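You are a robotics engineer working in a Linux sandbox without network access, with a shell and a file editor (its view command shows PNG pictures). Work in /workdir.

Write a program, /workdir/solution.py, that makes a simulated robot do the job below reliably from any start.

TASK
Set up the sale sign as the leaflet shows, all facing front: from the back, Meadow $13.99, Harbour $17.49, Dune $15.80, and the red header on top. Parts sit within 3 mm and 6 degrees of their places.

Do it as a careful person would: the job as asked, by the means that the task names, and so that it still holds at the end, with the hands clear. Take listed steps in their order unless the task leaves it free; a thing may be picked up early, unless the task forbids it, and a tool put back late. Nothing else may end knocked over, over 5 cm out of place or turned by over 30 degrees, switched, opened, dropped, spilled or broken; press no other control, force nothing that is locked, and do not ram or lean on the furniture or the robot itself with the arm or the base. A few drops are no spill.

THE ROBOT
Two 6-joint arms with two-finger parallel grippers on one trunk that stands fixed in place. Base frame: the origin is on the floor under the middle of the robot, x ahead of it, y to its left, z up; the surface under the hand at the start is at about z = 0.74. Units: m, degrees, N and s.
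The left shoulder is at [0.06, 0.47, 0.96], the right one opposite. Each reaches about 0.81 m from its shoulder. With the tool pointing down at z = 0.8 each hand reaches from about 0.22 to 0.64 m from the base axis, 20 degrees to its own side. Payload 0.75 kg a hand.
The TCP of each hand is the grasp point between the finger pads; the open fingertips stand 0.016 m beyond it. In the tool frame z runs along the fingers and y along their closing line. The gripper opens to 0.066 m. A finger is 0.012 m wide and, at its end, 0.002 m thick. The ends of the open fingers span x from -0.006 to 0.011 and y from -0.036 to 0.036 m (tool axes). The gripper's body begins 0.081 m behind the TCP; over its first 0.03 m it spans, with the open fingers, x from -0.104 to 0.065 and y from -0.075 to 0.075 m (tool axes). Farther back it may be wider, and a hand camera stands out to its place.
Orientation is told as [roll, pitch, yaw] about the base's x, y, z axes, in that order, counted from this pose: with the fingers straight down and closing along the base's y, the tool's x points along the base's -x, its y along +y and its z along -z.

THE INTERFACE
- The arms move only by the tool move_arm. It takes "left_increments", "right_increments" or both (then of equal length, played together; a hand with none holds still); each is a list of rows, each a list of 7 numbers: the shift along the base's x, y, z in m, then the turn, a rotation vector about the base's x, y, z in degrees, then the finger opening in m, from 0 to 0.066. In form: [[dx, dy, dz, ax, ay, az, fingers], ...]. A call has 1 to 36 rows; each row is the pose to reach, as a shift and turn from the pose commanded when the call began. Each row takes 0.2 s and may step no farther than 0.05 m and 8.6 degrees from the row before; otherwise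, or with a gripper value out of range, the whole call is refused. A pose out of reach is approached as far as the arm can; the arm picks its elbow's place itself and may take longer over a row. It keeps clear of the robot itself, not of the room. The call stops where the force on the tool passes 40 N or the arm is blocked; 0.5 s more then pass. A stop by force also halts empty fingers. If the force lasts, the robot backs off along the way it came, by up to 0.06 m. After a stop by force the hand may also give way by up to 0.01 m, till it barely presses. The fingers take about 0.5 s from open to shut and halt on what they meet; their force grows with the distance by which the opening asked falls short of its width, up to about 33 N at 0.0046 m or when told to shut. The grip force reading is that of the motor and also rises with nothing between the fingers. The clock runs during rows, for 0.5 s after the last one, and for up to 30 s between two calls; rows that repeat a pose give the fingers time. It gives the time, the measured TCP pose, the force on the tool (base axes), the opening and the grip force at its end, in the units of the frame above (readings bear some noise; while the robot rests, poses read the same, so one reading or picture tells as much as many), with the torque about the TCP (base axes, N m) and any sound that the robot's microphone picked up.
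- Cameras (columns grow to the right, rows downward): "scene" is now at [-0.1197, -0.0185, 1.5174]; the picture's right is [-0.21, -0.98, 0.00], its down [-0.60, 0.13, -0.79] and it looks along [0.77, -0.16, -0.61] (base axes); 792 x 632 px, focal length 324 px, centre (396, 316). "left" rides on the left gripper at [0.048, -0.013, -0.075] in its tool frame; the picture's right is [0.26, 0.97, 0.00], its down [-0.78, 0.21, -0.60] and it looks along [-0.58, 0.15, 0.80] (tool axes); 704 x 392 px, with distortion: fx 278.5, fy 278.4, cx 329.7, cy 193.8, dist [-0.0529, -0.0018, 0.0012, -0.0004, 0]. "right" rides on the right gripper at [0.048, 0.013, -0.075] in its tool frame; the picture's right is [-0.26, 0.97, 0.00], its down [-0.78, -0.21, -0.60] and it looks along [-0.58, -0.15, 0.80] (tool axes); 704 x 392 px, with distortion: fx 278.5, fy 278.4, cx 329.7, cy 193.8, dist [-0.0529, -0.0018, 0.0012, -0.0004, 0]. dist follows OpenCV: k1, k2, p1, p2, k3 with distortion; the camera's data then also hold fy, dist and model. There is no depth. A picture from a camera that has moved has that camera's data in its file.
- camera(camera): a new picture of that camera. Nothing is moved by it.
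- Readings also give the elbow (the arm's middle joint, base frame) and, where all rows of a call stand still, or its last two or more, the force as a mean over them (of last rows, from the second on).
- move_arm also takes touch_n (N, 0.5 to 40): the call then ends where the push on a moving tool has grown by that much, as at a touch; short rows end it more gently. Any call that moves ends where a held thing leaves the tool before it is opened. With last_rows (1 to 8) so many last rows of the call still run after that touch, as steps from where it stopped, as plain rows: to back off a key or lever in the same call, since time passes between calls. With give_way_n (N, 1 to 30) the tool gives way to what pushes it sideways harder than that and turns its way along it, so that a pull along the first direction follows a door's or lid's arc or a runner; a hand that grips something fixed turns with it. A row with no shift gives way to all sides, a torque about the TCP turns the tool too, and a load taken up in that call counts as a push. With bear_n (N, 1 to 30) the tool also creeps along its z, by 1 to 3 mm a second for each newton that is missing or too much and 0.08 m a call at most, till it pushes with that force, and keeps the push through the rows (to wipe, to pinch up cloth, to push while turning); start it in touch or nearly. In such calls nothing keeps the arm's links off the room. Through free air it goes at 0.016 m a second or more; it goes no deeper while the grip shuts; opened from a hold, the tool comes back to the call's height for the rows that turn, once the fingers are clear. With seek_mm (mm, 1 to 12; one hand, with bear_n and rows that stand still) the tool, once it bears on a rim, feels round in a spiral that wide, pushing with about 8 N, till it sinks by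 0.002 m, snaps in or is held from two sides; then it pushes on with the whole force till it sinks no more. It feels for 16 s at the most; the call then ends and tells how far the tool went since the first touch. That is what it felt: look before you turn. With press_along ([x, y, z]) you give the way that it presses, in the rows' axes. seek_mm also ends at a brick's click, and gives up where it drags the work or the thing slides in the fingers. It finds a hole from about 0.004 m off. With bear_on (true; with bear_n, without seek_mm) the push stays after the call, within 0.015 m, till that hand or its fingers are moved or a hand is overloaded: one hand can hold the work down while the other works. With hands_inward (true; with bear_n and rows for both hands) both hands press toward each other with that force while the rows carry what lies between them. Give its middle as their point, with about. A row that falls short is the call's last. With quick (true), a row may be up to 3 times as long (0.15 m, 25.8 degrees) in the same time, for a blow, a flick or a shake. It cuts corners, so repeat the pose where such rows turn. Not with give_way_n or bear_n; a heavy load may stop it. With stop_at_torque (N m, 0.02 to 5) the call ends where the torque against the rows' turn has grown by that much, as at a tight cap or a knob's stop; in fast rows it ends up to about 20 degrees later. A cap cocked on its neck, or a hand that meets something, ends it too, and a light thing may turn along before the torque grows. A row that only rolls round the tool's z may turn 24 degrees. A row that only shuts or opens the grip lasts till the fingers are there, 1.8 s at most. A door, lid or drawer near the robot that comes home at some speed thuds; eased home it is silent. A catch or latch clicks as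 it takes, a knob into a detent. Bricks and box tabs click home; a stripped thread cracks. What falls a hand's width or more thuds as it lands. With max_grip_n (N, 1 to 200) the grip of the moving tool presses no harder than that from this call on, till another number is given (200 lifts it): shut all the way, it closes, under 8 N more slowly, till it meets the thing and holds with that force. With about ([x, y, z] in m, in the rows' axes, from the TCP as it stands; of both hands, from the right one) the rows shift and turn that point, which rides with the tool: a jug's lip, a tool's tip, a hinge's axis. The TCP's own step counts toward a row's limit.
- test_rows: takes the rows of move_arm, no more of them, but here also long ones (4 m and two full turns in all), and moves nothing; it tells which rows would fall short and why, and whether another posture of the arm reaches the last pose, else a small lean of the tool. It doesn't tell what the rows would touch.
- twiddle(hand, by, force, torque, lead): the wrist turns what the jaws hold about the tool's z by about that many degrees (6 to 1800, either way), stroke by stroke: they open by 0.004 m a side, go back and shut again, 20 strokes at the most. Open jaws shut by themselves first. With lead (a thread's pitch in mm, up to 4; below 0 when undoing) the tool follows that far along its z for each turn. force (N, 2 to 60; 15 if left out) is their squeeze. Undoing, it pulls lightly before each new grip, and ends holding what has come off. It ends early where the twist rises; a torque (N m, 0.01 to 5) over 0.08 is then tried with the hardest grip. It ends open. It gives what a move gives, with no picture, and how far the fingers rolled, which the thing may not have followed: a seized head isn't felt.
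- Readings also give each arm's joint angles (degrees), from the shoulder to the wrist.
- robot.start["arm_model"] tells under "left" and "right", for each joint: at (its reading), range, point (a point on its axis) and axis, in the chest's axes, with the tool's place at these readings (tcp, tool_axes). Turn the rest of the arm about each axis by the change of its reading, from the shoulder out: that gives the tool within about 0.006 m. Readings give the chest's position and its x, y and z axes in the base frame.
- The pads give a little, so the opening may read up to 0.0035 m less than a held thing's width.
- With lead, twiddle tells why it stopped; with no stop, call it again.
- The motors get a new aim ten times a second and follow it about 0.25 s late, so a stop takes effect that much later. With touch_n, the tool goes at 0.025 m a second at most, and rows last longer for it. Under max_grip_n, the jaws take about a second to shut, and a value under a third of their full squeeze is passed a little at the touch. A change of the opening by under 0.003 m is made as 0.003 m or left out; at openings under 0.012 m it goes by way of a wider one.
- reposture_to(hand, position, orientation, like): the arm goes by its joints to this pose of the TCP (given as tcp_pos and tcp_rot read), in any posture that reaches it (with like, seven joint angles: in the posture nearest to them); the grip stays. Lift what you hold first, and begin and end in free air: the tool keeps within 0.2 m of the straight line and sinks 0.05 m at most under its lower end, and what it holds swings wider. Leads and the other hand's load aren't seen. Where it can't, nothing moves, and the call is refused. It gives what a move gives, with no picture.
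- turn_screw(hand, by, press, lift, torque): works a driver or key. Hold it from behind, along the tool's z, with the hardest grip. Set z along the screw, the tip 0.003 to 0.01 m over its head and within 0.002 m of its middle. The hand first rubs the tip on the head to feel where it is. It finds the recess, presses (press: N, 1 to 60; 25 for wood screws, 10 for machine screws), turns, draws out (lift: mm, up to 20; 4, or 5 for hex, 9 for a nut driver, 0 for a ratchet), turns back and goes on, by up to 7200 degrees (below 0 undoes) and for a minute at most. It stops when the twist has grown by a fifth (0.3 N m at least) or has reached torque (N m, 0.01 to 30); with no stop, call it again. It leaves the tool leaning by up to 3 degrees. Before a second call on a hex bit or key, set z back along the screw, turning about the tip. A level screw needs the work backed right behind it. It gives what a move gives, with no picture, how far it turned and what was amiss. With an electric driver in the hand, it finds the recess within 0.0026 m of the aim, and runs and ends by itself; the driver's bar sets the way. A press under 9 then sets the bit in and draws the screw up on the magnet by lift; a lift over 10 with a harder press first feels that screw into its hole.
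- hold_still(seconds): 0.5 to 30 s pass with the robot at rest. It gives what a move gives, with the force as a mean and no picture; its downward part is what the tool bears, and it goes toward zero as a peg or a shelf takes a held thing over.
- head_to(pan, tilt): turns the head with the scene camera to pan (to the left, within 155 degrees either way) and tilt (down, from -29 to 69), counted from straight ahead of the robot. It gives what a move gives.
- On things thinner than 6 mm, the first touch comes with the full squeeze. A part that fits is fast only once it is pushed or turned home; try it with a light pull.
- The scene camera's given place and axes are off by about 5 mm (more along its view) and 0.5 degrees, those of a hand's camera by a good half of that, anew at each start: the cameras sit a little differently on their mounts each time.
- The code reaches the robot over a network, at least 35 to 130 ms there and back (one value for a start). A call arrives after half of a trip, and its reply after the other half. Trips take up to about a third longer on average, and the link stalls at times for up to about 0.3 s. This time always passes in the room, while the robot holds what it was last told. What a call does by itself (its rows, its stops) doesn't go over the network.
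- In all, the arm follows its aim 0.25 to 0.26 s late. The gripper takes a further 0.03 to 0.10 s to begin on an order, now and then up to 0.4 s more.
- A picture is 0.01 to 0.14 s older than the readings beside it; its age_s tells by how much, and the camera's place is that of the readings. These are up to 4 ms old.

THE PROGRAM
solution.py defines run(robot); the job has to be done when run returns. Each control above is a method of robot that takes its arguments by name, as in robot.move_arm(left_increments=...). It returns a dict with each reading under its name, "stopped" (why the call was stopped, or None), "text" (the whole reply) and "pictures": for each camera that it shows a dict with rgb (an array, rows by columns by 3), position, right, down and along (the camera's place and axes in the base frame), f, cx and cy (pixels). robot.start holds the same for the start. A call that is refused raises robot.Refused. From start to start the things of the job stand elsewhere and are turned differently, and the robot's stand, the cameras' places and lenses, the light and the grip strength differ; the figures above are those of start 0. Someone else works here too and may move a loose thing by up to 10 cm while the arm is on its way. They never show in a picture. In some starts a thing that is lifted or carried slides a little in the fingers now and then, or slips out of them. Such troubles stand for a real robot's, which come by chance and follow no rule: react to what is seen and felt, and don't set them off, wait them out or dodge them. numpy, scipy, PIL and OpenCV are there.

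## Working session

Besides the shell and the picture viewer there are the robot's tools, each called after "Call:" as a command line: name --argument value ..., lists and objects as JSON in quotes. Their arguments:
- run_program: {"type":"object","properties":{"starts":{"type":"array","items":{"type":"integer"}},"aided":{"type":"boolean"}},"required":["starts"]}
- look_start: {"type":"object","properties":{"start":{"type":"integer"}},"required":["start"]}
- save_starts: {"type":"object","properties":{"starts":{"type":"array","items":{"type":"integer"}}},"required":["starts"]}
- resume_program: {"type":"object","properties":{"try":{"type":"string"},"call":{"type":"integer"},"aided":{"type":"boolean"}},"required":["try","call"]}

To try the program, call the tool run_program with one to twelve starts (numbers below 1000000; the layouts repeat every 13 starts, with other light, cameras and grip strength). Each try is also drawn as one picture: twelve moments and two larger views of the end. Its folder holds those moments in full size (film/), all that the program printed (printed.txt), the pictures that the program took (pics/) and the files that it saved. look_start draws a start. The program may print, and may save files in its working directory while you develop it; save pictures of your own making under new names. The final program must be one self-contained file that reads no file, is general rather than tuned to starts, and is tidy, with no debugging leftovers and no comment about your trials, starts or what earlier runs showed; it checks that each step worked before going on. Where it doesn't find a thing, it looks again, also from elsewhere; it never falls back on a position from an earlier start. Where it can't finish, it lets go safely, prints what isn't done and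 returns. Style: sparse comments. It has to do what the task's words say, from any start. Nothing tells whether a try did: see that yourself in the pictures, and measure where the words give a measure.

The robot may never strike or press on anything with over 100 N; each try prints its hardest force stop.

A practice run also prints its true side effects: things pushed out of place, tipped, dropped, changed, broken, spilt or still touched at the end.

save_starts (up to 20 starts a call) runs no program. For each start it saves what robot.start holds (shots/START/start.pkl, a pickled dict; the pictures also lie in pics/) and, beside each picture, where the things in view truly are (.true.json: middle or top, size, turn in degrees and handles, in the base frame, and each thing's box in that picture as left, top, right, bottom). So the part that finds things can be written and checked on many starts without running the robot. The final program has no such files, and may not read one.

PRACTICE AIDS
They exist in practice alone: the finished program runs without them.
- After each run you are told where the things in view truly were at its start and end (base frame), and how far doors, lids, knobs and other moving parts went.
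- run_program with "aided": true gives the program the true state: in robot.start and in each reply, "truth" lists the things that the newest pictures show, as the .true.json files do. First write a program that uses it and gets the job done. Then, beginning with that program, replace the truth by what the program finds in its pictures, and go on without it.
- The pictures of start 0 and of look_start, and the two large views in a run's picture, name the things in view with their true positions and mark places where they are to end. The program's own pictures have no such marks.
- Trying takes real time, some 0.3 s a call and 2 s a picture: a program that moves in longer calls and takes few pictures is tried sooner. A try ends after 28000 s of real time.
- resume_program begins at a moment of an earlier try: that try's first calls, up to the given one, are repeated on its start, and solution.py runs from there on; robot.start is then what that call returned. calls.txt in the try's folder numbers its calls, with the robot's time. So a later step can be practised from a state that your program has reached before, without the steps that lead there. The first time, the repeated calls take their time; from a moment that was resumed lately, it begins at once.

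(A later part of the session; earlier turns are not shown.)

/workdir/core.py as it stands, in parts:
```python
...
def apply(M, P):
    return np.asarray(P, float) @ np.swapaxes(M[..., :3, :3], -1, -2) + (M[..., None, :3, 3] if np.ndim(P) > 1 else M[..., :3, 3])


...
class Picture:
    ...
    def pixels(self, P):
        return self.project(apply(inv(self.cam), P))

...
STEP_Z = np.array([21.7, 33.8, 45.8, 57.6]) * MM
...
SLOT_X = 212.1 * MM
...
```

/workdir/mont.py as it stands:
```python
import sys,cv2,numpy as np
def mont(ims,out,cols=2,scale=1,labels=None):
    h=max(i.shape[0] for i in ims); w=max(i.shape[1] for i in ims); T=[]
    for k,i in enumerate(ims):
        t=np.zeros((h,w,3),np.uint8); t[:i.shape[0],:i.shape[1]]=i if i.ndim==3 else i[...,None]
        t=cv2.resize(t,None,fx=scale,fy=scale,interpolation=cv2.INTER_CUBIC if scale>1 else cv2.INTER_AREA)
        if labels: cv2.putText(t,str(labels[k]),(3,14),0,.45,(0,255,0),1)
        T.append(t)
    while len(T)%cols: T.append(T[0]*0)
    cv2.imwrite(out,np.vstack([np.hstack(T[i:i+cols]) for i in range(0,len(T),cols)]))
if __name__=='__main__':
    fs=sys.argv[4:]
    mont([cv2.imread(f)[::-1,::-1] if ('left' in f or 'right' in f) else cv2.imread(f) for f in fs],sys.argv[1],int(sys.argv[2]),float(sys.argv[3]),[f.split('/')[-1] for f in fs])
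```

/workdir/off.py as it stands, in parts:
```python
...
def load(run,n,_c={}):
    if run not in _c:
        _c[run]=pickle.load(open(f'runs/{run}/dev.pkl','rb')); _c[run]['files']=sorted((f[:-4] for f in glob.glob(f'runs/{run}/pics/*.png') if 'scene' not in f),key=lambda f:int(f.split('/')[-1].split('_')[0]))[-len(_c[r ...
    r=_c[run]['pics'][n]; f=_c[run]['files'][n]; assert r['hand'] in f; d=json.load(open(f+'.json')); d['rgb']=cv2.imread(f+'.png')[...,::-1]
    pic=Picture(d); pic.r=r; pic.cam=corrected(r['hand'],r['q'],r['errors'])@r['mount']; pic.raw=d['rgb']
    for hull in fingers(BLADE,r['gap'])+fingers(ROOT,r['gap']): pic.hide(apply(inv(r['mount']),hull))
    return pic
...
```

Call:
run_program --starts '[0,9,10,12,15,21,24,27,30,33]' --aided true

```text
start 0: the program ran to its end; ended at 917 s after 544 calls; force stops 0; side effects: none; picture: runs/019_start0/film.png
truly, at the start (base frame, m): dune style block middle [0.421, -0.331, 0.754], turned -61.0 degrees; harbour style block middle [0.571, -0.4, 0.754], turned -98.0 degrees; meadow style block middle [0.61, -0.319, 0.754], turned -92.0 degrees; number one cube middle [0.551, 0.14, 0.754], turned -109.0 degrees; number five cube middle [0.698, 0.146, 0.754], turned -67.0 degrees; number eight cube middle [0.639, 0.069, 0.754], turned -117.0 degrees; number zero cube middle [0.504, -0.292, 0.754], turned -84.0 degrees; number one cube middle [0.497, -0.465, 0.754], turned -65.0 degrees; number seven cube middle [0.545, 0.08, 0.754], turned -82.0 degrees; number four cube middle [0.638, 0.156, 0.754], turned -106.0 degrees; number nine cube middle [0.387, 0.057, 0.754], turned -120.0 degrees; number one cube middle [0.415, 0.232, 0.754], turned -61.0 degrees; number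 three cube middle [0.615, 0.297, 0.754], turned -89.0 degrees; number nine cube middle [0.48, 0.074, 0.754], turned -124.0 degrees; number nine cube middle [0.545, 0.296, 0.754], turned -120.0 degrees; sale header middle [0.677, -0.386, 0.781], turned -95.0 degrees
truly, at the end (base frame, m): dune style block middle [0.503, -0.027, 0.767], turned -90.0 degrees; harbour style block middle [0.569, -0.028, 0.779], turned -91.0 degrees; meadow style block middle [0.636, -0.029, 0.791], turned -91.0 degrees; number one cube middle [0.502, -0.099, 0.767], turned -91.0 degrees; number five cube middle [0.501, -0.131, 0.767], turned -91.0 degrees; number eight cube middle [0.501, -0.173, 0.767], turned -91.0 degrees; number zero cube middle [0.5, -0.205, 0.767], turned -91.0 degrees; number one cube middle [0.635, -0.1, 0.791], turned -91.0 degrees; number seven cube middle [0.568, -0.132, 0.779], turned -91.0 degrees; number four cube middle [0.567, -0.174, 0.779], turned -91.0 degrees; number nine cube middle [0.633, -0.174, 0.791], turned -89.0 degrees; number one cube middle [0.568, -0.099, 0.779], turned -91.0 degrees; number three cube middle [0.633, -0.133, 0.791], turned -91.0 degrees; number nine cube middle [0.633, -0.207, 0.791], turned -90.0 degrees; number nine cube middle [0.567, -0.206, 0.779], turned -91.0 degrees; sale header middle [0.681, -0.113, 0.819], turned -91.0 degrees
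The sign is set up.
cpu 67

start 9: the program ran to its end; ended at 1042 s after 618 calls; force stops 0; side effects: none; picture: runs/019_start9/film.png
truly, at the start (base frame, m): dune style block middle [0.357, -0.251, 0.754], turned -86.0 degrees; harbour style block middle [0.421, -0.391, 0.754], turned -99.0 degrees; meadow style block middle [0.603, -0.345, 0.754], turned -100.0 degrees; number one cube middle [0.427, 0.106, 0.754], turned -76.0 degrees; number five cube middle [0.727, 0.206, 0.754], turned -79.0 degrees; number eight cube middle [0.622, 0.09, 0.754], turned -95.0 degrees; number zero cube middle [0.478, -0.337, 0.754], turned -73.0 degrees; number one cube middle [0.61, -0.437, 0.754], turned -63.0 degrees; number seven cube middle [0.561, 0.051, 0.754], turned -94.0 degrees; number four cube middle [0.574, 0.113, 0.754], turned -95.0 degrees; number nine cube middle [0.37, -0.021, 0.754], turned -85.0 degrees; number one cube middle [0.35, 0.214, 0.754], turned -71.0 degrees; number three cube middle [0.632, 0.291, 0.754], turned -78.0 degrees; number nine cube middle [0.482, 0.237, 0.754], turned -117.0 degrees; number nine cube middle [0.574, 0.285, 0.754], turned -63.0 degrees; sale header middle [0.672, -0.37, 0.781], turned -94.0 degrees
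truly, at the end (base frame, m): dune style block middle [0.504, -0.027, 0.767], turned -90.0 degrees; harbour style block middle [0.57, -0.026, 0.779], turned -91.0 degrees; meadow style block middle [0.636, -0.026, 0.791], turned -90.0 degrees; number one cube middle [0.57, -0.098, 0.779], turned -90.0 degrees; number five cube middle [0.505, -0.13, 0.767], turned -90.0 degrees; number eight cube middle [0.504, -0.173, 0.767], turned -90.0 degrees; number zero cube middle [0.504, -0.205, 0.767], turned -90.0 degrees; number one cube middle [0.636, -0.098, 0.791], turned -91.0 degrees; number seven cube middle [0.57, -0.13, 0.779], turned -89.0 degrees; number four cube middle [0.571, -0.172, 0.779], turned -90.0 degrees; number nine cube middle [0.637, -0.171, 0.791], turned -90.0 degrees; number one cube middle [0.504, -0.098, 0.767], turned -90.0 degrees; number three cube middle [0.636, -0.13, 0.791], turned -90.0 degrees; number nine cube middle [0.636, -0.204, 0.791], turned -90.0 degrees; number nine cube middle [0.57, -0.205, 0.779], turned -90.0 degrees; sale header middle [0.682, -0.111, 0.819], turned -90.0 degrees
Trouble: the 9 is not where it was, or can't be reached.
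Trouble: the 7 is not where it was, or can't be reached.
Trouble: the 9 is not where it was, or can't be reached.
The sign is set up.
cpu 77

start 10: the program ran to its end; ended at 863 s after 516 calls; force stops 0; side effects: none; picture: runs/019_start10/film.png
truly, at the start (base frame, m): dune style block middle [0.444, -0.331, 0.754], turned -64.0 degrees; harbour style block middle [0.53, -0.403, 0.754], turned -85.0 degrees; meadow style block middle [0.641, -0.31, 0.754], turned -115.0 degrees; number one cube middle [0.428, 0.061, 0.754], turned -103.0 degrees; number five cube middle [0.532, 0.154, 0.754], turned -56.0 degrees; number eight cube middle [0.603, 0.071, 0.754], turned -108.0 degrees; number zero cube middle [0.558, -0.305, 0.754], turned -73.0 degrees; number one cube middle [0.48, -0.443, 0.754], turned -101.0 degrees; number seven cube middle [0.427, -0.034, 0.754], turned -119.0 degrees; number four cube middle [0.656, 0.178, 0.754], turned -77.0 degrees; number nine cube middle [0.505, 0.072, 0.754], turned -74.0 degrees; number one cube middle [0.383, 0.199, 0.754], turned -126.0 degrees; number three cube middle [0.644, 0.247, 0.754], turned -53.0 degrees; number nine cube middle [0.408, 0.121, 0.754], turned -107.0 degrees; number nine cube middle [0.454, 0.231, 0.754], turned -93.0 degrees; sale header middle [0.76, -0.383, 0.781], turned -117.0 degrees
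truly, at the end (base frame, m): dune style block middle [0.503, -0.027, 0.767], turned -90.0 degrees; harbour style block middle [0.569, -0.026, 0.779], turned -90.0 degrees; meadow style block middle [0.636, -0.026, 0.791], turned -90.0 degrees; number one cube middle [0.57, -0.098, 0.779], turned -90.0 degrees; number five cube middle [0.503, -0.13, 0.767], turned -90.0 degrees; number eight cube middle [0.504, -0.172, 0.767], turned -90.0 degrees; number zero cube middle [0.504, -0.204, 0.767], turned -90.0 degrees; number one cube middle [0.637, -0.098, 0.791], turned -90.0 degrees; number seven cube middle [0.57, -0.13, 0.779], turned -90.0 degrees; number four cube middle [0.57, -0.172, 0.779], turned -90.0 degrees; number nine cube middle [0.57, -0.204, 0.779], turned -89.0 degrees; number one cube middle [0.504, -0.098, 0.767], turned -91.0 degrees; number three cube middle [0.635, -0.13, 0.791], turned -90.0 degrees; number nine cube middle [0.636, -0.204, 0.791], turned -90.0 degrees; number nine cube middle [0.636, -0.171, 0.791], turned -89.0 degrees; sale header middle [0.683, -0.11, 0.819], turned -90.0 degrees
Trouble: the 9 is not where it was, or can't be reached.
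The sign is set up.
cpu 74

start 12: the program ran to its end; ended at 962 s after 577 calls; force stops 0; side effects: none; picture: runs/019_start12/film.png
truly, at the start (base frame, m): dune style block middle [0.394, -0.198, 0.754], turned -84.0 degrees; harbour style block middle [0.589, -0.406, 0.754], turned -101.0 degrees; meadow style block middle [0.642, -0.3, 0.754], turned -80.0 degrees; number one cube middle [0.558, 0.149, 0.754], turned -93.0 degrees; number five cube middle [0.598, 0.214, 0.754], turned -83.0 degrees; number eight cube middle [0.676, 0.103, 0.754], turned -70.0 degrees; number zero cube middle [0.411, -0.292, 0.754], turned -80.0 degrees; number one cube middle [0.478, -0.395, 0.754], turned -87.0 degrees; number seven cube middle [0.57, 0.054, 0.754], turned -83.0 degrees; number four cube middle [0.618, 0.065, 0.754], turned -78.0 degrees; number nine cube middle [0.494, 0.078, 0.754], turned -107.0 degrees; number one cube middle [0.488, 0.285, 0.754], turned -57.0 degrees; number three cube middle [0.599, 0.279, 0.754], turned -109.0 degrees; number nine cube middle [0.438, 0.074, 0.754], turned -90.0 degrees; number nine cube middle [0.473, 0.21, 0.754], turned -80.0 degrees; sale header middle [0.706, -0.353, 0.781], turned -85.0 degrees
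truly, at the end (base frame, m): dune style block middle [0.504, -0.026, 0.767], turned -90.0 degrees; harbour style block middle [0.57, -0.026, 0.779], turned -90.0 degrees; meadow style block middle [0.636, -0.026, 0.791], turned -91.0 degrees; number one cube middle [0.505, -0.098, 0.767], turned -90.0 degrees; number five cube middle [0.505, -0.13, 0.767], turned -90.0 degrees; number eight cube middle [0.505, -0.172, 0.767], turned -90.0 degrees; number zero cube middle [0.504, -0.204, 0.767], turned -90.0 degrees; number one cube middle [0.57, -0.098, 0.779], turned -90.0 degrees; number seven cube middle [0.571, -0.13, 0.779], turned -90.0 degrees; number four cube middle [0.57, -0.171, 0.779], turned -90.0 degrees; number nine cube middle [0.636, -0.204, 0.791], turned -90.0 degrees; number one cube middle [0.637, -0.097, 0.791], turned -90.0 degrees; number three cube middle [0.636, -0.13, 0.791], turned -90.0 degrees; number nine cube middle [0.636, -0.172, 0.791], turned -91.0 degrees; number nine cube middle [0.57, -0.204, 0.779], turned -90.0 degrees; sale header middle [0.683, -0.11, 0.819], turned -90.0 degrees
Trouble: the 8 is not gripped well.
The sign is set up.
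cpu 73

start 15: the program ran to its end; ended at 844 s after 508 calls; force stops 0; side effects: none; picture: runs/019_start15/film.png
truly, at the start (base frame, m): dune style block middle [0.377, -0.024, 0.754], turned -65.0 degrees; harbour style block middle [0.579, -0.249, 0.754], turned -81.0 degrees; meadow style block middle [0.594, -0.107, 0.754], turned -79.0 degrees; number one cube middle [0.526, 0.357, 0.754], turned -95.0 degrees; number five cube middle [0.659, 0.404, 0.754], turned -86.0 degrees; number eight cube middle [0.613, 0.266, 0.754], turned -75.0 degrees; number zero cube middle [0.519, -0.117, 0.754], turned -61.0 degrees; number one cube middle [0.379, -0.095, 0.754], turned -115.0 degrees; number seven cube middle [0.547, 0.311, 0.754], turned -102.0 degrees; number four cube middle [0.664, 0.306, 0.754], turned -91.0 degrees; number nine cube middle [0.452, 0.256, 0.754], turned -74.0 degrees; number one cube middle [0.559, 0.517, 0.754], turned -100.0 degrees; number three cube middle [0.719, 0.385, 0.754], turned -92.0 degrees; number nine cube middle [0.427, 0.389, 0.754], turned -85.0 degrees; number nine cube middle [0.476, 0.452, 0.754], turned -105.0 degrees; sale header middle [0.667, -0.182, 0.781], turned -97.0 degrees
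truly, at the end (base frame, m): dune style block middle [0.504, 0.174, 0.767], turned -90.0 degrees; harbour style block middle [0.57, 0.173, 0.779], turned -90.0 degrees; meadow style block middle [0.636, 0.174, 0.791], turned -90.0 degrees; number one cube middle [0.504, 0.101, 0.767], turned -90.0 degrees; number five cube middle [0.504, 0.07, 0.767], turned -89.0 degrees; number eight cube middle [0.504, 0.028, 0.767], turned -90.0 degrees; number zero cube middle [0.504, -0.004, 0.767], turned -91.0 degrees; number one cube middle [0.636, 0.102, 0.791], turned -90.0 degrees; number seven cube middle [0.571, 0.069, 0.779], turned -90.0 degrees; number four cube middle [0.57, 0.028, 0.779], turned -90.0 degrees; number nine cube middle [0.637, -0.005, 0.791], turned -90.0 degrees; number one cube middle [0.57, 0.102, 0.779], turned -90.0 degrees; number three cube middle [0.637, 0.069, 0.791], turned -90.0 degrees; number nine cube middle [0.571, -0.005, 0.779], turned -90.0 degrees; number nine cube middle [0.636, 0.028, 0.791], turned -90.0 degrees; sale header middle [0.682, 0.09, 0.819], turned -90.0 degrees
The sign is set up.
cpu 65

start 21: the program ran to its end; ended at 959 s after 566 calls; force stops 0; side effects: none; picture: runs/019_start21/film.png
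truly, at the start (base frame, m): dune style block middle [0.419, -0.303, 0.754], turned -115.0 degrees; harbour style block middle [0.594, -0.456, 0.754], turned -93.0 degrees; meadow style block middle [0.601, -0.29, 0.754], turned -81.0 degrees; number one cube middle [0.436, 0.013, 0.754], turned -109.0 degrees; number five cube middle [0.684, 0.133, 0.754], turned -120.0 degrees; number eight cube middle [0.633, 0.089, 0.754], turned -64.0 degrees; number zero cube middle [0.511, -0.28, 0.754], turned -66.0 degrees; number one cube middle [0.597, -0.364, 0.754], turned -124.0 degrees; number seven cube middle [0.536, 0.084, 0.754], turned -113.0 degrees; number four cube middle [0.594, 0.151, 0.754], turned -122.0 degrees; number nine cube middle [0.443, 0.067, 0.754], turned -82.0 degrees; number one cube middle [0.347, 0.244, 0.754], turned -117.0 degrees; number three cube middle [0.477, 0.269, 0.754], turned -55.0 degrees; number nine cube middle [0.391, 0.176, 0.754], turned -82.0 degrees; number nine cube middle [0.613, 0.314, 0.754], turned -109.0 degrees; sale header middle [0.663, -0.351, 0.781], turned -87.0 degrees
truly, at the end (base frame, m): dune style block middle [0.504, -0.026, 0.767], turned -90.0 degrees; harbour style block middle [0.57, -0.026, 0.779], turned -90.0 degrees; meadow style block middle [0.636, -0.025, 0.791], turned -89.0 degrees; number one cube middle [0.57, -0.098, 0.779], turned -89.0 degrees; number five cube middle [0.505, -0.13, 0.767], turned -90.0 degrees; number eight cube middle [0.505, -0.172, 0.767], turned -90.0 degrees; number zero cube middle [0.505, -0.204, 0.767], turned -90.0 degrees; number one cube middle [0.637, -0.096, 0.791], turned -90.0 degrees; number seven cube middle [0.571, -0.13, 0.779], turned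 -89.0 degrees; number four cube middle [0.571, -0.172, 0.779], turned -90.0 degrees; number nine cube middle [0.638, -0.17, 0.791], turned -90.0 degrees; number one cube middle [0.505, -0.097, 0.767], turned -90.0 degrees; number three cube middle [0.636, -0.129, 0.791], turned -90.0 degrees; number nine cube middle [0.637, -0.203, 0.791], turned -90.0 degrees; number nine cube middle [0.571, -0.204, 0.779], turned -90.0 degrees; sale header middle [0.683, -0.109, 0.819], turned -90.0 degrees
Trouble: the harbour is not where it was, or can't be reached.
The sign is set up.
cpu 74

start 24: the program ran to its end; ended at 1796 s after 1004 calls; force stops 0; side effects: none; picture: runs/019_start24/film.png
truly, at the start (base frame, m): dune style block middle [0.371, -0.199, 0.754], turned -124.0 degrees; harbour style block middle [0.472, -0.324, 0.754], turned -57.0 degrees; meadow style block middle [0.633, -0.293, 0.754], turned -62.0 degrees; number one cube middle [0.41, 0.09, 0.754], turned -89.0 degrees; number five cube middle [0.657, 0.095, 0.754], turned -87.0 degrees; number eight cube middle [0.597, 0.07, 0.754], turned -101.0 degrees; number zero cube middle [0.545, -0.314, 0.754], turned -67.0 degrees; number one cube middle [0.402, -0.393, 0.754], turned -126.0 degrees; number seven cube middle [0.541, 0.129, 0.754], turned -86.0 degrees; number four cube middle [0.633, 0.154, 0.754], turned -98.0 degrees; number nine cube middle [0.481, 0.056, 0.754], turned -116.0 degrees; number one cube middle [0.535, 0.314, 0.754], turned -110.0 degrees; number three cube middle [0.595, 0.284, 0.754], turned -84.0 degrees; number nine cube middle [0.424, 0.22, 0.754], turned -71.0 degrees; number nine cube middle [0.478, 0.247, 0.754], turned -83.0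 degrees; sale header middle [0.77, -0.362, 0.781], turned -71.0 degrees
truly, at the end (base frame, m): dune style block middle [0.505, -0.025, 0.767], turned -89.0 degrees; harbour style block middle [0.57, -0.024, 0.779], turned -90.0 degrees; meadow style block middle [0.636, -0.025, 0.791], turned -90.0 degrees; number one cube middle [0.571, -0.097, 0.779], turned -90.0 degrees; number five cube middle [0.286, -0.147, 0.753], turned 179.0 degrees; number eight cube middle [0.504, -0.172, 0.767], turned -90.0 degrees; number zero cube middle [0.505, -0.204, 0.767], turned -90.0 degrees; number one cube middle [0.637, -0.096, 0.791], turned -90.0 degrees; number seven cube middle [0.571, -0.129, 0.779], turned -89.0 degrees; number four cube middle [0.571, -0.171, 0.779], turned -90.0 degrees; number nine cube middle [0.571, -0.203, 0.779], turned -90.0 degrees; number one cube middle [0.505, -0.097, 0.767], turned -90.0 degrees; number three cube middle [0.637, -0.129, 0.791], turned -90.0 degrees; number nine cube middle [0.638, -0.17, 0.791], turned -90.0 degrees; number nine cube middle [0.637, -0.204, 0.791], turned -90.0 degrees; sale header middle [0.58, -0.346, 0.743], turned 109.0 degrees
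Trouble: the 5 is not where it was, or can't be reached.
Trouble: the 5 is not where it was, or can't be reached.
Trouble: the 5 is not where it was, or can't be reached.
Trouble: the 5 is not where it was, or can't be reached.
Trouble: the 5 is not gripped well.
Trouble: the 5 is not where it was, or can't be reached.
Not done: 5 in the front row, the header
cpu 149

start 27: the program ran to its end; ended at 992 s after 564 calls; force stops 0; side effects: none; picture: runs/019_start27/film.png
truly, at the start (base frame, m): dune style block middle [0.434, -0.341, 0.754], turned -97.0 degrees; harbour style block middle [0.577, -0.417, 0.754], turned -101.0 degrees; meadow style block middle [0.597, -0.342, 0.754], turned -91.0 degrees; number one cube middle [0.659, 0.16, 0.754], turned -103.0 degrees; number five cube middle [0.675, 0.096, 0.754], turned -70.0 degrees; number eight cube middle [0.609, 0.051, 0.754], turned -92.0 degrees; number zero cube middle [0.545, -0.273, 0.754], turned -66.0 degrees; number one cube middle [0.353, -0.384, 0.754], turned -104.0 degrees; number seven cube middle [0.415, -0.033, 0.754], turned -97.0 degrees; number four cube middle [0.562, 0.144, 0.754], turned -96.0 degrees; number nine cube middle [0.426, 0.025, 0.754], turned -125.0 degrees; number one cube middle [0.444, 0.267, 0.754], turned -126.0 degrees; number three cube middle [0.601, 0.254, 0.754], turned -126.0 degrees; number nine cube middle [0.425, 0.177, 0.754], turned -62.0 degrees; number nine cube middle [0.664, 0.307, 0.754], turned -97.0 degrees; sale header middle [0.696, -0.377, 0.781], turned -58.0 degrees
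truly, at the end (base frame, m): dune style block middle [0.503, -0.027, 0.767], turned -90.0 degrees; harbour style block middle [0.57, -0.026, 0.779], turned -90.0 degrees; meadow style block middle [0.636, -0.026, 0.791], turned -90.0 degrees; number one cube middle [0.504, -0.098, 0.767], turned -89.0 degrees; number five cube middle [0.505, -0.13, 0.767], turned -90.0 degrees; number eight cube middle [0.504, -0.173, 0.767], turned -90.0 degrees; number zero cube middle [0.504, -0.205, 0.767], turned -90.0 degrees; number one cube middle [0.57, -0.098, 0.779], turned -90.0 degrees; number seven cube middle [0.57, -0.13, 0.779], turned -90.0 degrees; number four cube middle [0.57, -0.172, 0.779], turned -90.0 degrees; number nine cube middle [0.636, -0.204, 0.791], turned -90.0 degrees; number one cube middle [0.637, -0.097, 0.791], turned -90.0 degrees; number three cube middle [0.636, -0.13, 0.791], turned -90.0 degrees; number nine cube middle [0.636, -0.172, 0.791], turned -90.0 degrees; number nine cube middle [0.57, -0.204, 0.779], turned -90.0 degrees; sale header middle [0.682, -0.11, 0.819], turned -90.0 degrees
Trouble: the 1 is not gripped well.
Trouble: the 1 is not where it was, or can't be reached.
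The sign is set up.
cpu 78

start 30: the program ran to its end; ended at 887 s after 526 calls; force stops 0; side effects: none; picture: runs/019_start30/film.png
truly, at the start (base frame, m): dune style block middle [0.349, -0.208, 0.754], turned -67.0 degrees; harbour style block middle [0.563, -0.459, 0.754], turned -86.0 degrees; meadow style block middle [0.608, -0.313, 0.754], turned -83.0 degrees; number one cube middle [0.411, 0.021, 0.754], turned -131.0 degrees; number five cube middle [0.659, 0.153, 0.754], turned -98.0 degrees; number eight cube middle [0.662, 0.096, 0.754], turned -70.0 degrees; number zero cube middle [0.533, -0.274, 0.754], turned -82.0 degrees; number one cube middle [0.385, -0.361, 0.754], turned -122.0 degrees; number seven cube middle [0.545, 0.123, 0.754], turned -100.0 degrees; number four cube middle [0.565, 0.054, 0.754], turned -108.0 degrees; number nine cube middle [0.487, 0.086, 0.754], turned -82.0 degrees; number one cube middle [0.37, 0.172, 0.754], turned -110.0 degrees; number three cube middle [0.479, 0.287, 0.754], turned -59.0 degrees; number nine cube middle [0.405, 0.12, 0.754], turned -120.0 degrees; number nine cube middle [0.638, 0.307, 0.754], turned -74.0 degrees; sale header middle [0.676, -0.39, 0.781], turned -101.0 degrees
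truly, at the end (base frame, m): dune style block middle [0.504, -0.026, 0.767], turned -90.0 degrees; harbour style block middle [0.57, -0.026, 0.779], turned -89.0 degrees; meadow style block middle [0.636, -0.026, 0.791], turned -90.0 degrees; number one cube middle [0.57, -0.098, 0.779], turned -90.0 degrees; number five cube middle [0.504, -0.13, 0.767], turned -90.0 degrees; number eight cube middle [0.504, -0.172, 0.767], turned -90.0 degrees; number zero cube middle [0.504, -0.204, 0.767], turned -90.0 degrees; number one cube middle [0.637, -0.097, 0.791], turned -90.0 degrees; number seven cube middle [0.57, -0.13, 0.779], turned -89.0 degrees; number four cube middle [0.57, -0.172, 0.779], turned -90.0 degrees; number nine cube middle [0.637, -0.171, 0.791], turned -89.0 degrees; number one cube middle [0.505, -0.098, 0.767], turned -89.0 degrees; number three cube middle [0.636, -0.13, 0.791], turned -90.0 degrees; number nine cube middle [0.636, -0.204, 0.791], turned -90.0 degrees; number nine cube middle [0.57, -0.204, 0.779], turned -90.0 degrees; sale header middle [0.683, -0.11, 0.819], turned -90.0 degrees
The sign is set up.
cpu 68

start 33: the program ran to its end; ended at 926 s after 533 calls; force stops 0; side effects: none; picture: runs/019_start33/film.png
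truly, at the start (base frame, m): dune style block middle [0.443, -0.303, 0.754], turned -92.0 degrees; harbour style block middle [0.529, -0.423, 0.754], turned -98.0 degrees; meadow style block middle [0.602, -0.361, 0.754], turned -77.0 degrees; number one cube middle [0.413, 0.063, 0.754], turned -109.0 degrees; number five cube middle [0.674, 0.238, 0.754], turned -51.0 degrees; number eight cube middle [0.67, 0.094, 0.754], turned -76.0 degrees; number zero cube middle [0.536, -0.324, 0.754], turned -105.0 degrees; number one cube middle [0.428, -0.409, 0.754], turned -103.0 degrees; number seven cube middle [0.543, 0.059, 0.754], turned -103.0 degrees; number four cube middle [0.654, 0.172, 0.754], turned -96.0 degrees; number nine cube middle [0.562, 0.145, 0.754], turned -118.0 degrees; number one cube middle [0.565, 0.312, 0.754], turned -80.0 degrees; number three cube middle [0.617, 0.308, 0.754], turned -80.0 degrees; number nine cube middle [0.459, 0.219, 0.754], turned -83.0 degrees; number nine cube middle [0.594, 0.213, 0.754], turned -87.0 degrees; sale header middle [0.701, -0.373, 0.781], turned -84.0 degrees
truly, at the end (base frame, m): dune style block middle [0.504, -0.026, 0.767], turned -89.0 degrees; harbour style block middle [0.571, -0.026, 0.779], turned -90.0 degrees; meadow style block middle [0.637, -0.025, 0.791], turned -90.0 degrees; number one cube middle [0.571, -0.098, 0.779], turned -90.0 degrees; number five cube middle [0.504, -0.13, 0.767], turned -90.0 degrees; number eight cube middle [0.505, -0.172, 0.767], turned -90.0 degrees; number zero cube middle [0.504, -0.204, 0.767], turned -90.0 degrees; number one cube middle [0.637, -0.097, 0.791], turned -90.0 degrees; number seven cube middle [0.57, -0.13, 0.779], turned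 -90.0 degrees; number four cube middle [0.57, -0.172, 0.779], turned -90.0 degrees; number nine cube middle [0.57, -0.204, 0.779], turned -90.0 degrees; number one cube middle [0.504, -0.098, 0.767], turned -90.0 degrees; number three cube middle [0.636, -0.13, 0.791], turned -90.0 degrees; number nine cube middle [0.637, -0.171, 0.791], turned -90.0 degrees; number nine cube middle [0.636, -0.204, 0.791], turned -90.0 degrees; sale header middle [0.683, -0.111, 0.819], turned -90.0 degrees
The sign is set up.
cpu 69
```

```bash
cd /workdir; python3 sm.py 019 | sed -E 's/@[0-9]+ / /g'
```

```text
019_start0 ............ |meab T..I...d. |1b T..I...d. |3b T..s..T..I...d. |9b T..I...d. |9b T..I...d. |harm T..I...d. |1m T..s..T..I...d. |7m T..s..T..I...d. |4m T..s..T..I...d. |9m T..s..T..I...d. |dunf T.xI...d. |1f T..s..T..I...d. |5f T..xsx.T..I...d. |8f T..s..T..I...d. |0f T..I...d. |H V.T..I............dV. ?V.V.V.V.V.
019_start10 ............. |meab T..I...d. |1b T..I...d. |3b T..s..T..I...d. |9b T.!T..s..T..I...d. |9b T..I...d. |harm T..I...d. |1m T..I...d. |7m T..I...d. |4m T..s..T..I...d. |9m T..s..T..I...d. |dunf T..I...d. |1f T..s..T..I...d. |5f T..s..T..I...d. |8f T..s..T..I...d. |0f T..I...d. |H V.T..I...dV.ST.V. ?V.V.V.V.V.
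     Trouble: the 9 is not where it was, or can't be reached.
019_start12 ..................... |meab T..I...d. |1b T..s..T..I...d. |3b T..s..T..I...d. |9b T..s..T..I...d. |9b T..I...d. |harm T..I...d. |1m T..I...d. |7m T..s..T..I...d. |4m T..s..T..I...d. |9m T..s..T..I...d. |dunf T..I...d. |1f T..s..T..I...d. |5f T..s..T..I...d. |8f T.!T..xsx.T..I...d. |0f T..I...d. |H V.T..I...dV. ?V.V.V.V.
     Trouble: the 8 is not gripped well.
019_start15 .................... |meab T..s..T..I...d. |9b T..I...d. |9b T..I...d. |3b T..I...d. |1b T..I...d. |harm T..s..T..I...d. |9m T..I...d. |4m T..I...d. |7m T..I...d. |1m T..I...d. |dunf T..I...d. |0f T..I...d. |8f T..I...d. |5f T..I...d. |1f T..I...d. |H V.T..s..V.T..I............s..V.T..I...dV. ?V.V.
     L129 slip [-2.1, 87.5, 24.4, 18.2]->[-1.9, 85.7, 27.0, 15.8]
019_start21 ............... |meab T..I...d. |1b T..I...d. |3b T..s..T..I...d. |9b T..s..T..I...d. |9b T..s..T..I...d. |harm T.!T..I...d. |1m T..I...d. |7m T..s..T..I...d. |4m T..s..T..I...d. |9m T..s..T..I...d. |dunf T..I...d. |1f T..s..T..I...d. |5f T..s..T..I...d. |8f T..s..T..I...d. |0f T..I...d. |H V.T..I...dV. ?V.V.V.V.V.
     Trouble: the harbour is not where it was, or can't be reached.
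019_start24 ............ |meab T..I...d. |1b T..I...d. |3b T..s..T..I...d. |9b T..s..T..I...d. |9b T..s..T..I...d. |harm T..I...d. |1m T..I...d. |7m T..s..T..I...d. |4m T..s..T..I...d. |9m T..I...d. |dunf T..I...d. |1f T..s..T..I...d. |5f T..s..T.!..T.!..T.!..........T.!........................T.!T.!................................ |8f T..s..T..I...d. |0f T..I...d. |H V.T..s..V. ?V.V.V.V. |meab  |1b  |3b  |9b  |9b  |harm  |1m  |7m  |4m  |9m  |dunf  |1f  |5f ................................ |8f  |0f  |H  ?V.V.V.V. |meab  |1b  |3b  |9b  |9b  |harm  |1m  |7m  |4m  |9m  |dunf  |1f  |5f ................................ |8f  |0f  |H  ?V.V.V.V.
     TEXT ["left hand out of reach, approached as far as the arm can: row 1 (row 1: the arm would meet the robot's body; short by 0.006 m and 1.0 degrees)"
     Trouble: the 5 is not where it was, or can't be reached.
     Trouble: the 5 is not where it was, or can't be reached.
     Trouble: the 5 is not where it was, or can't be reached.
     Trouble: the 5 is not where it was, or can't be reached.
     Trouble: the 5 is not gripped well.
     Trouble: the 5 is not where it was, or can't be reached.
019_start27 .................. |meab T..I...d. |1b T..s..T..I...d. |3b T..s..T..I...d. |9b T..s..T..I...d. |9b T..I...d. |harm T..I...d. |1m T.!T.!T..I...d. |7m T..I...d. |4m T..s..T..I...d. |9m T..s..T..I...d. |dunf T..I...d. |1f T..s..T..I...d. |5f T.xsx.T..I...d. |8f .T..s..T..I...d. |0f T..I...d. |H V.T..s..V.T..I...dV. ?V.V.V.V.V.
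     Trouble: the 1 is not gripped well.
     Trouble: the 1 is not where it was, or can't be reached.
019_start30 ............. |meab T..I...d. |1b T..I...d. |3b T..s..T..I...d. |9b T..s..T..I...d. |9b T..I...d. |harm T..I...d. |1m T..I...d. |7m T..s..T..I...d. |4m T..s..T..I...d. |9m T..s..T..I...d. |dunf T.xI...d. |1f T..s..T..I...d. |5f T..s..T..I...d. |8f T.xsx.T..I...d. |0f T..I...d. |H V.T...I...dV. ?V.V.V.V.
019_start33 ............. |meab T..I...d. |1b T..I...d. |3b T..s..T..I...d. |9b T..s...T..I...d. |9b T..s..T..I...d. |harm T..I...d. |1m T..I...d. |7m T..s..T..I...d. |4m T..s..T..I...d. |9m T..s..T..I...d. |dunf T..I...d. |1f T..s..T..I...d. |5f T..s..T..I...d. |8f T..s..T..I...d. |0f T..I...d. |H V.T..I...dV. ?V.V.V.V.
     TEXT ["left hand out of reach, approached as far as the arm can: row 4 (row 4: the arm would meet the robot's body; short by 0.008 m and 0.0 degrees)"
019_start9 ............... |meab T..I...d. |1b T..I...d. |3b T..s..T..I...d. |9b T..I...d. |9b T.!T..s..T..I...d. |harm T..I...d. |1m T..s..T..I...d. |7m T.!T..s..T..I...d. |4m T..s..T..I...d. |9m T.!T..s..T..I...d. |dunf T..I...d. |1f T..s..T..I...d. |5f T..s..T..I...d. |8f T..s..T..I...d. |0f T..I...d. |H V.T..I...............s..V.T..I...dV. ?V.V.V.V.V.
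     Trouble: the 9 is not where it was, or can't be reached.
     Trouble: the 7 is not where it was, or can't be reached.
     Trouble: the 9 is not where it was, or can't be reached.
     L94 slip [-1.0, -0.1, 0.6, 23.5]->[-1.4, -0.1, 7.6, 29.6]
```

```bash
cd /workdir; for s in 0 9 15; do d=runs/019_start$s; echo $d; awk '/===== the header/,/-- inspect/' $d/log.txt | awk '/-- insert/,0' | sed -E 's/S[0-9.]+\/[0-9]+ //; s/ +/ /g; s/Hhea [0-9.\/]+//; s/gap[0-9.]+ \[\]//' | cut -c1-110; done
```

```text
runs/019_start0
 -- insert c487
L138 c489 r  G[ -0.3 -85.6 22.9] y90.1 r-0.2 t30.2  off[ -2.3 2.7 45.3 2.4 -13.4 -0.6]
L139 c491 r  G[ -0.3 -85.6 22.6] y90.1 r-0.2 t30.8  off[ -4.8 1.6 21. 1.3 -11.8 0. ]
L140 c495 r  G[ -0.3 -85.7 22.3] y90.1 r0.5 t32.0  off[ -9.2 -0.4 10.9 -1. -13. 0.2]
L141 c499 r  G[ -0.4 -85.7 22.9] y90.4 r0.2 t30.4  off[ -4.3 1.2 40. 3.5 -11.9 -0.4]
L142 c501 r  G[ -0.3 -85.7 22.4] y90.3 r0.3 t30.8  off[ -5.4 2. 20.1 1.6 -11.9 0. ]
L143 c505 r  G[ -0.2 -86. 22. ] y90.4 r0.4 t30.9  off[ -7.7 1.5 7.1 -0.2 -12. 0.6]
L144 c509 r  G[ -0.2 -85.3 22.5] y90.5 r0.0 t31.4  off[ -4.2 -0.4 38.9 1.3 -11.8 -0.1]
L145 c511 r  G[ -0.1 -85.3 22.1] y90.4 r0.2 t31.8  off[ -2.8 -0.3 17.7 1.3 -11.7 -0.4]
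L146 c515 r  G[ -0.2 -85.3 22.1] y90.3 r0.6 t32.7  off[ -9.1 -0.9 11.5 -0.2 -12.8 0.3]
L147 c519 r  G[ -0.2 -85.4 22.6] y90.4 r0.3 t31.5  off[ -5.4 0.2 37.9 3. -10.8 0.1]
L148 c521 r  G[ -0.1 -85.2 22.1] y90.2 r0.3 t32.3  off[ -4.6 -1.1 14.9 0.9 -10. -0.5]
L149 c525 r  G[ -0.1 -85.3 21.9] y90.3 r0.7 t32.9  off[ -8.2 -1.1 10.1 -0.2 -11.6 0.2]
 -- drop_in c526
 -- view c530
L150 c532 r [hea] off[-0.7 0.5 0.3 -0.3 0.5 -0.2]
 -- inspect c532
runs/019_start9
 -- insert c521
L147 c523 r  G[ -0.5 -84. 21.6] y89.9 r-0.3 t29.7  off[ -5.1 1.5 39. 2.6 -13.3 -1.2]
L148 c525 r  G[ -0.4 -83.8 21.8] y90.0 r-0.3 t30.3  off[ -4. 0.5 20.9 1.2 -13.3 -0.2]
L149 c529 r  G[ -0.4 -83.8 21.8] y90.0 r0.1 t31.2  off[ -8.2 -3.7 8.1 -1.2 -13.4 0.3]
L150 c533 r  G[ -0.5 -84. 21.6] y90.0 r-0.0 t30.0  off[ -6.4 0.2 37.1 3.2 -13.5 -0.4]
L151 c535 r  G[ -0.4 -83.7 21.9] y90.2 r0.1 t31.2  off[ -7. 0.2 13.5 0.6 -13.5 -0.4]
L152 c539 r  G[ -0.4 -83.7 21.9] y90.1 r0.2 t31.5  off[ -8.8 -4.3 8.4 -0.8 -14.1 0.4]
L153 c543 r  G[ -0.5 -84. 21.6] y90.2 r0.0 t30.0  off[ -4.6 -0.8 40.8 3.6 -14.3 -0.3]
L154 c545 r  G[ -0.5 -84.4 21.6] y89.5 r-0.0 t30.2  off[ -4.9 1.9 21.8 1.4 -14.3 0.4]
L155 c549 r  G[ -0.5 -84.4 21.6] y89.5 r0.7 t31.6  off[ -9.1 -2.8 7.4 -1.5 -14.4 0.3]
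L156 c553 r  G[ -0.5 -84. 21.6] y90.4 r0.3 t30.4  off[ -4.3 -0.8 40.5 3.3 -14.1 -0.9]
L157 c555 r  G[ -0.5 -84.2 21.6] y89.9 r0.2 t30.5  off[ -4.3 1.2 22.8 1.7 -14.3 0.2]
L158 c559 r  G[ -0.5 -84.2 21.6] y89.9 r0.5 t31.1  off[ -8.2 -3. 8.8 -0.8 -14. 0.1]
L159 c563 r  G[ -0.6 -83.7 21.7] y90.7 r0.1 t30.2  off[ -3.3 -0.6 43.7 3. -14.1 -1.1]
L160 c565 r  G[ -0.4 -84.1 21.8] y89.8 r0.2 t31.5  off[ -7. -0.2 14.3 0. -13.9 0.5]
L161 c569 r  G[ -0.4 -84.1 21.8] y89.7 r0.3 t31.6  off[ -8.6 -3.9 9.6 -0.2 -14.2 0.3]
 -- set_down c571
L162 c573 r  G[ -0.6 -84.3 21.5] y90.0 r0.2 t30.2 gap5.0 [2]
L163 c578 r [hea 2]
 -- view c578
L164 c582 l [hea 2]
 -- reach c582
L165 c586 r [hea 2]
L166 c591 r  G[ -0.1 -87. 19.5] y90.4 r0.4 t29.8 gap5.0 [2]
 -- insert c591
L167 c593 r  G[ 0.1 -86.3 19.5] y89.8 r0.3 t32.6  off[ -5.3 -2.6 32.9 -0.8 -15.2 -0.3]
L168 c595 r  G[ 0.2 -86.1 19. ] y90.0 r0.4 t33.2  off[ -4.2 -0.1 17.5 1. -14.8 -0.6]
L169 c599 r  G[ 0.2 -86.2 19. ] y90.0 r1.0 t34.3  off[ -9.7 -0.9 6.8 -1.2 -15.4 0.3]
 -- drop_in c600
 -- view c604
L170 c606 r [hea] off[-0.6 -0.3 0.5 -0.2 0.1 0.1]
 -- inspect c606
runs/019_start15
 -- insert c427
L126 c429 l  G[-1.9 86.7 25.9] y-88.8 r-2.4 t18.1  off[ -7.9 0.7 38.4 -1.4 -19.4 0.9]
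L127 c431 l  G[-1.7 88.9 24. ] y-89.8 r-2.4 t18.3  off[ -4.7 -2.9 23.7 -1.9 -18.6 2.2]
L128 c435 l  G[-2.1 87.5 24.4] y-90.0 r-1.8 t18.2  off[ -8.7 7.4 12.3 -0.4 -18.8 0.3]
L129 c439 l  G[-1.9 85.7 27. ] y-90.2 r-1.7 t15.8  off[ -7.8 -1.5 41.1 -5. -19.3 -0.1]
L130 c441 l  G[-2. 85.8 27.6] y-90.0 r-1.9 t14.7  off[ -7.7 -1. 26.2 -3.3 -19.2 -0. ]
L131 c445 l  G[-1.9 86.1 27.3] y-90.1 r-1.9 t14.8  off[ -8.9 5.1 12.6 0.2 -19.5 0.6]
L132 c449 l  G[-2.1 86.6 27.5] y-89.5 r-1.9 t12.8  off[-12.8 -3.3 37.2 -4. -20. -0.9]
L133 c451 l  G[-2.2 87.1 27.5] y-89.0 r-2.0 t12.3  off[ -8.1 -2.5 22.5 -2.4 -20.2 -0.3]
L134 c455 l  G[-2.3 87.4 27.1] y-88.8 r-1.9 t11.7  off[-11.8 3.6 12.4 -0.6 -20. -0. ]
L135 c459 l  G[-2.3 86.9 27.9] y-88.9 r-1.7 t9.1  off[ -8.2 -3.3 43.1 -5.3 -20.6 0. ]
L136 c461 l  G[-2.3 87.1 27.6] y-89.0 r-1.7 t9.9  off[ -8.1 -1.4 19.8 -1.2 -19.8 0.6]
L137 c465 l  G[-2.3 86.8 27.8] y-89.4 r-1.7 t9.6  off[-11. 4.3 11. -0.4 -20.2 0.7]
 -- set_down c467
L138 c469 l  G[-2.2 86.2 28.5] y-89.3 r-1.5 t8.6 gap5.0 [8 4 5 3 1 0 1 7]
L139 c474 l [hea 8 4 5 3 1 1 0 1 7]
 -- view c474
L140 c478 r [hea 4 3 9 1 0 9 7 9]
 -- reach c478
L141 c482 l [hea 8 4 5 3 9 1 1 0 1 7]
L142 c488 l  G[-0.1 87.9 18.2] y-89.8 r0.5 t30.1 gap5.0 [8 4 5 9 0 7]
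 -- insert c488
L143 c490 l  G[-0.1 87.8 17.8] y-89.7 r0.3 t30.4  off[ -5. -1.4 39.7 -1.5 -14.9 0.4]
L144 c492 l  G[ 0. 87.6 17.8] y-89.7 r0.2 t30.3  off[ -4. -1.2 23.8 -2.2 -14.7 0.2]
L145 c495 l  G[-0. 87.6 17.7] y-89.8 r-0.2 t30.8  off[ -9.6 1.3 10.7 0.1 -14.4 -0.1]
 -- drop_in c496
 -- view c500
L146 c502 l [hea] off[-1.7 -0.3 0.9 0.6 -0.5 0.6]
 -- inspect c502
```

```bash
cd /workdir; cat > t_y.py <<'E'
from off import *
import sys
ims=[];L=[]
for run,n in [('019_start9',149),('019_start9',161),('019_start9',169),('019_start0',140),('019_start15',134),('015_start8',164)]:
    pic=load(run,n); r=pic.r; side=1 if r['hand']=='left' else -1
    c=pic.pixels(apply(r['stand'],(SLOT_X,side*.1,STEP_Z[3]))).astype(int)
    im=cv2.copyMakeBorder(np.ascontiguousarray(pic.raw[...,::-1]),60,60,60,60,cv2.BORDER_CONSTANT)[c[1]+25:c[1]+115,c[0]+10:c[0]+110][::-1,::-1]
    ims.append((255*(im/255)**.6).astype('u1')); L.append(f'{run} {n}')
mont(ims,'v/a.png',3,4.2,L)
E
python3 t_y.py
```

```text
(no output)
```

View /workdir/v/a.png

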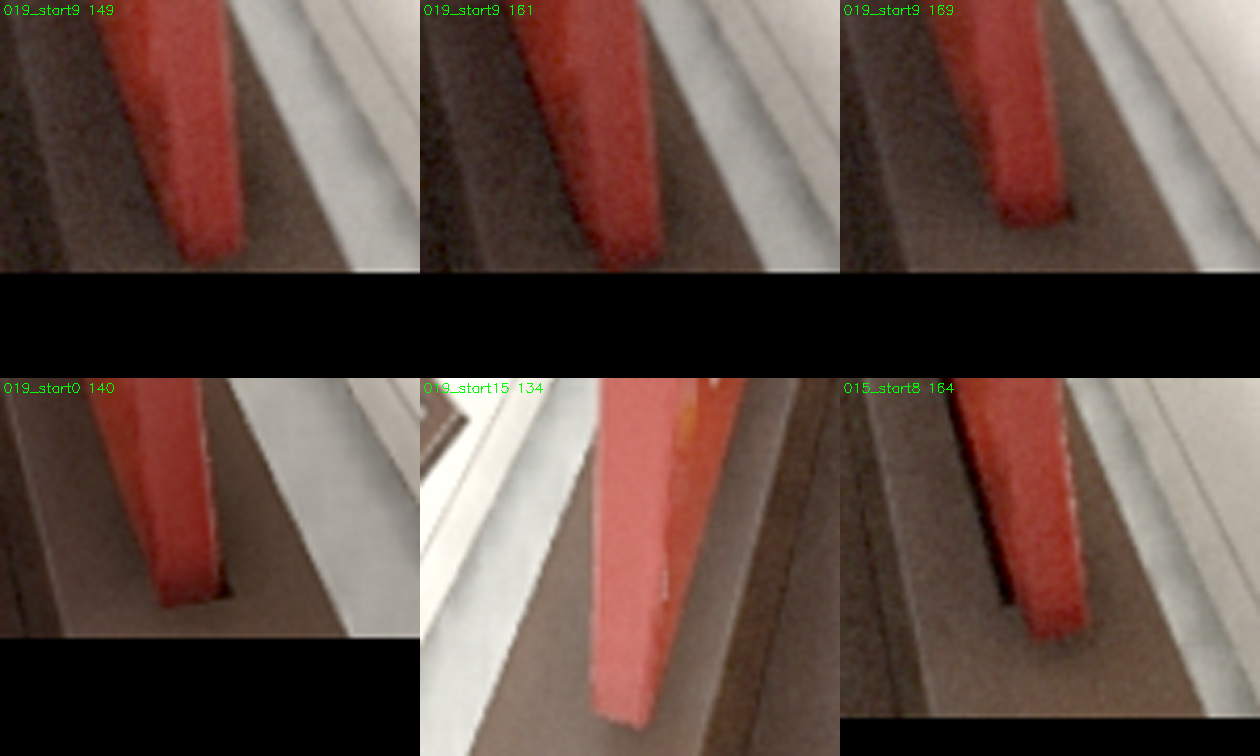

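```bash
cd /workdir; d=runs/019_start24; awk '/===== the header/{f=1} /-- inspect/{if(f)exit} f' $d/log.txt | cut -c1-130; awk '/===== 5 in/{f=1} /===== 8/{if(f)exit} f' $d/log.txt | cut -c1-130 | grep -vE "^L.*[lr] (S[0-9./]+ )?\[[^5]*\]$" | head -40
```

```text
===== the header c677
  -- view c677
L204 c679 r [hea]
  -- reach c679
L205 c681 r [hea]
L206 c686 r Hhea 0.96/0.93 G[ 1.3 88.5 24.6] y-90.3 r1.0 t-6.3 gap4.8 []
  -- set_down c686
L207 c689 r Hhea 0.96/0.93 G[ 1.3 89.1 24.9] y-90.3 r2.3 t-7.8 gap4.8 []
L208 c694 r [9]
  -- view c694
L209 c696 r S0.92/378 [8 0]
===== 5 in the front row c393
  -- reach c393
L108 c397 l [mea 5]
L109 c402 l H5 0.74/0.76 G[-8.6  0.1  1.3] y-2.6 r-0.2 t41.9 gap25.2 []
  -- set_down c402
L110 c404 l H5 0.80/0.86 G[-9.   0.   1.3] y-3.8 r-0.3 t42.0 gap25.2 []
    TEXT ["left hand out of reach, approached as far as the arm can: row 1 (row 1: the arm would meet the robot's body; short by 0
  -- reach c409
Trouble: the 5 is not where it was, or can't be reached.
L114 c417 r [1 5]
  -- reach c417
Trouble: the 5 is not where it was, or can't be reached.
L117 c423 r [1 5]
  -- reach c423
Trouble: the 5 is not where it was, or can't be reached.
L128 c449 r [5]
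  -- reach c449
Trouble: the 5 is not where it was, or can't be reached.
L153 c515 r [5]
  -- reach c515
L154 c517 r [1 5]
Trouble: the 5 is not gripped well.
  -- reach c524
Trouble: the 5 is not where it was, or can't be reached.
```

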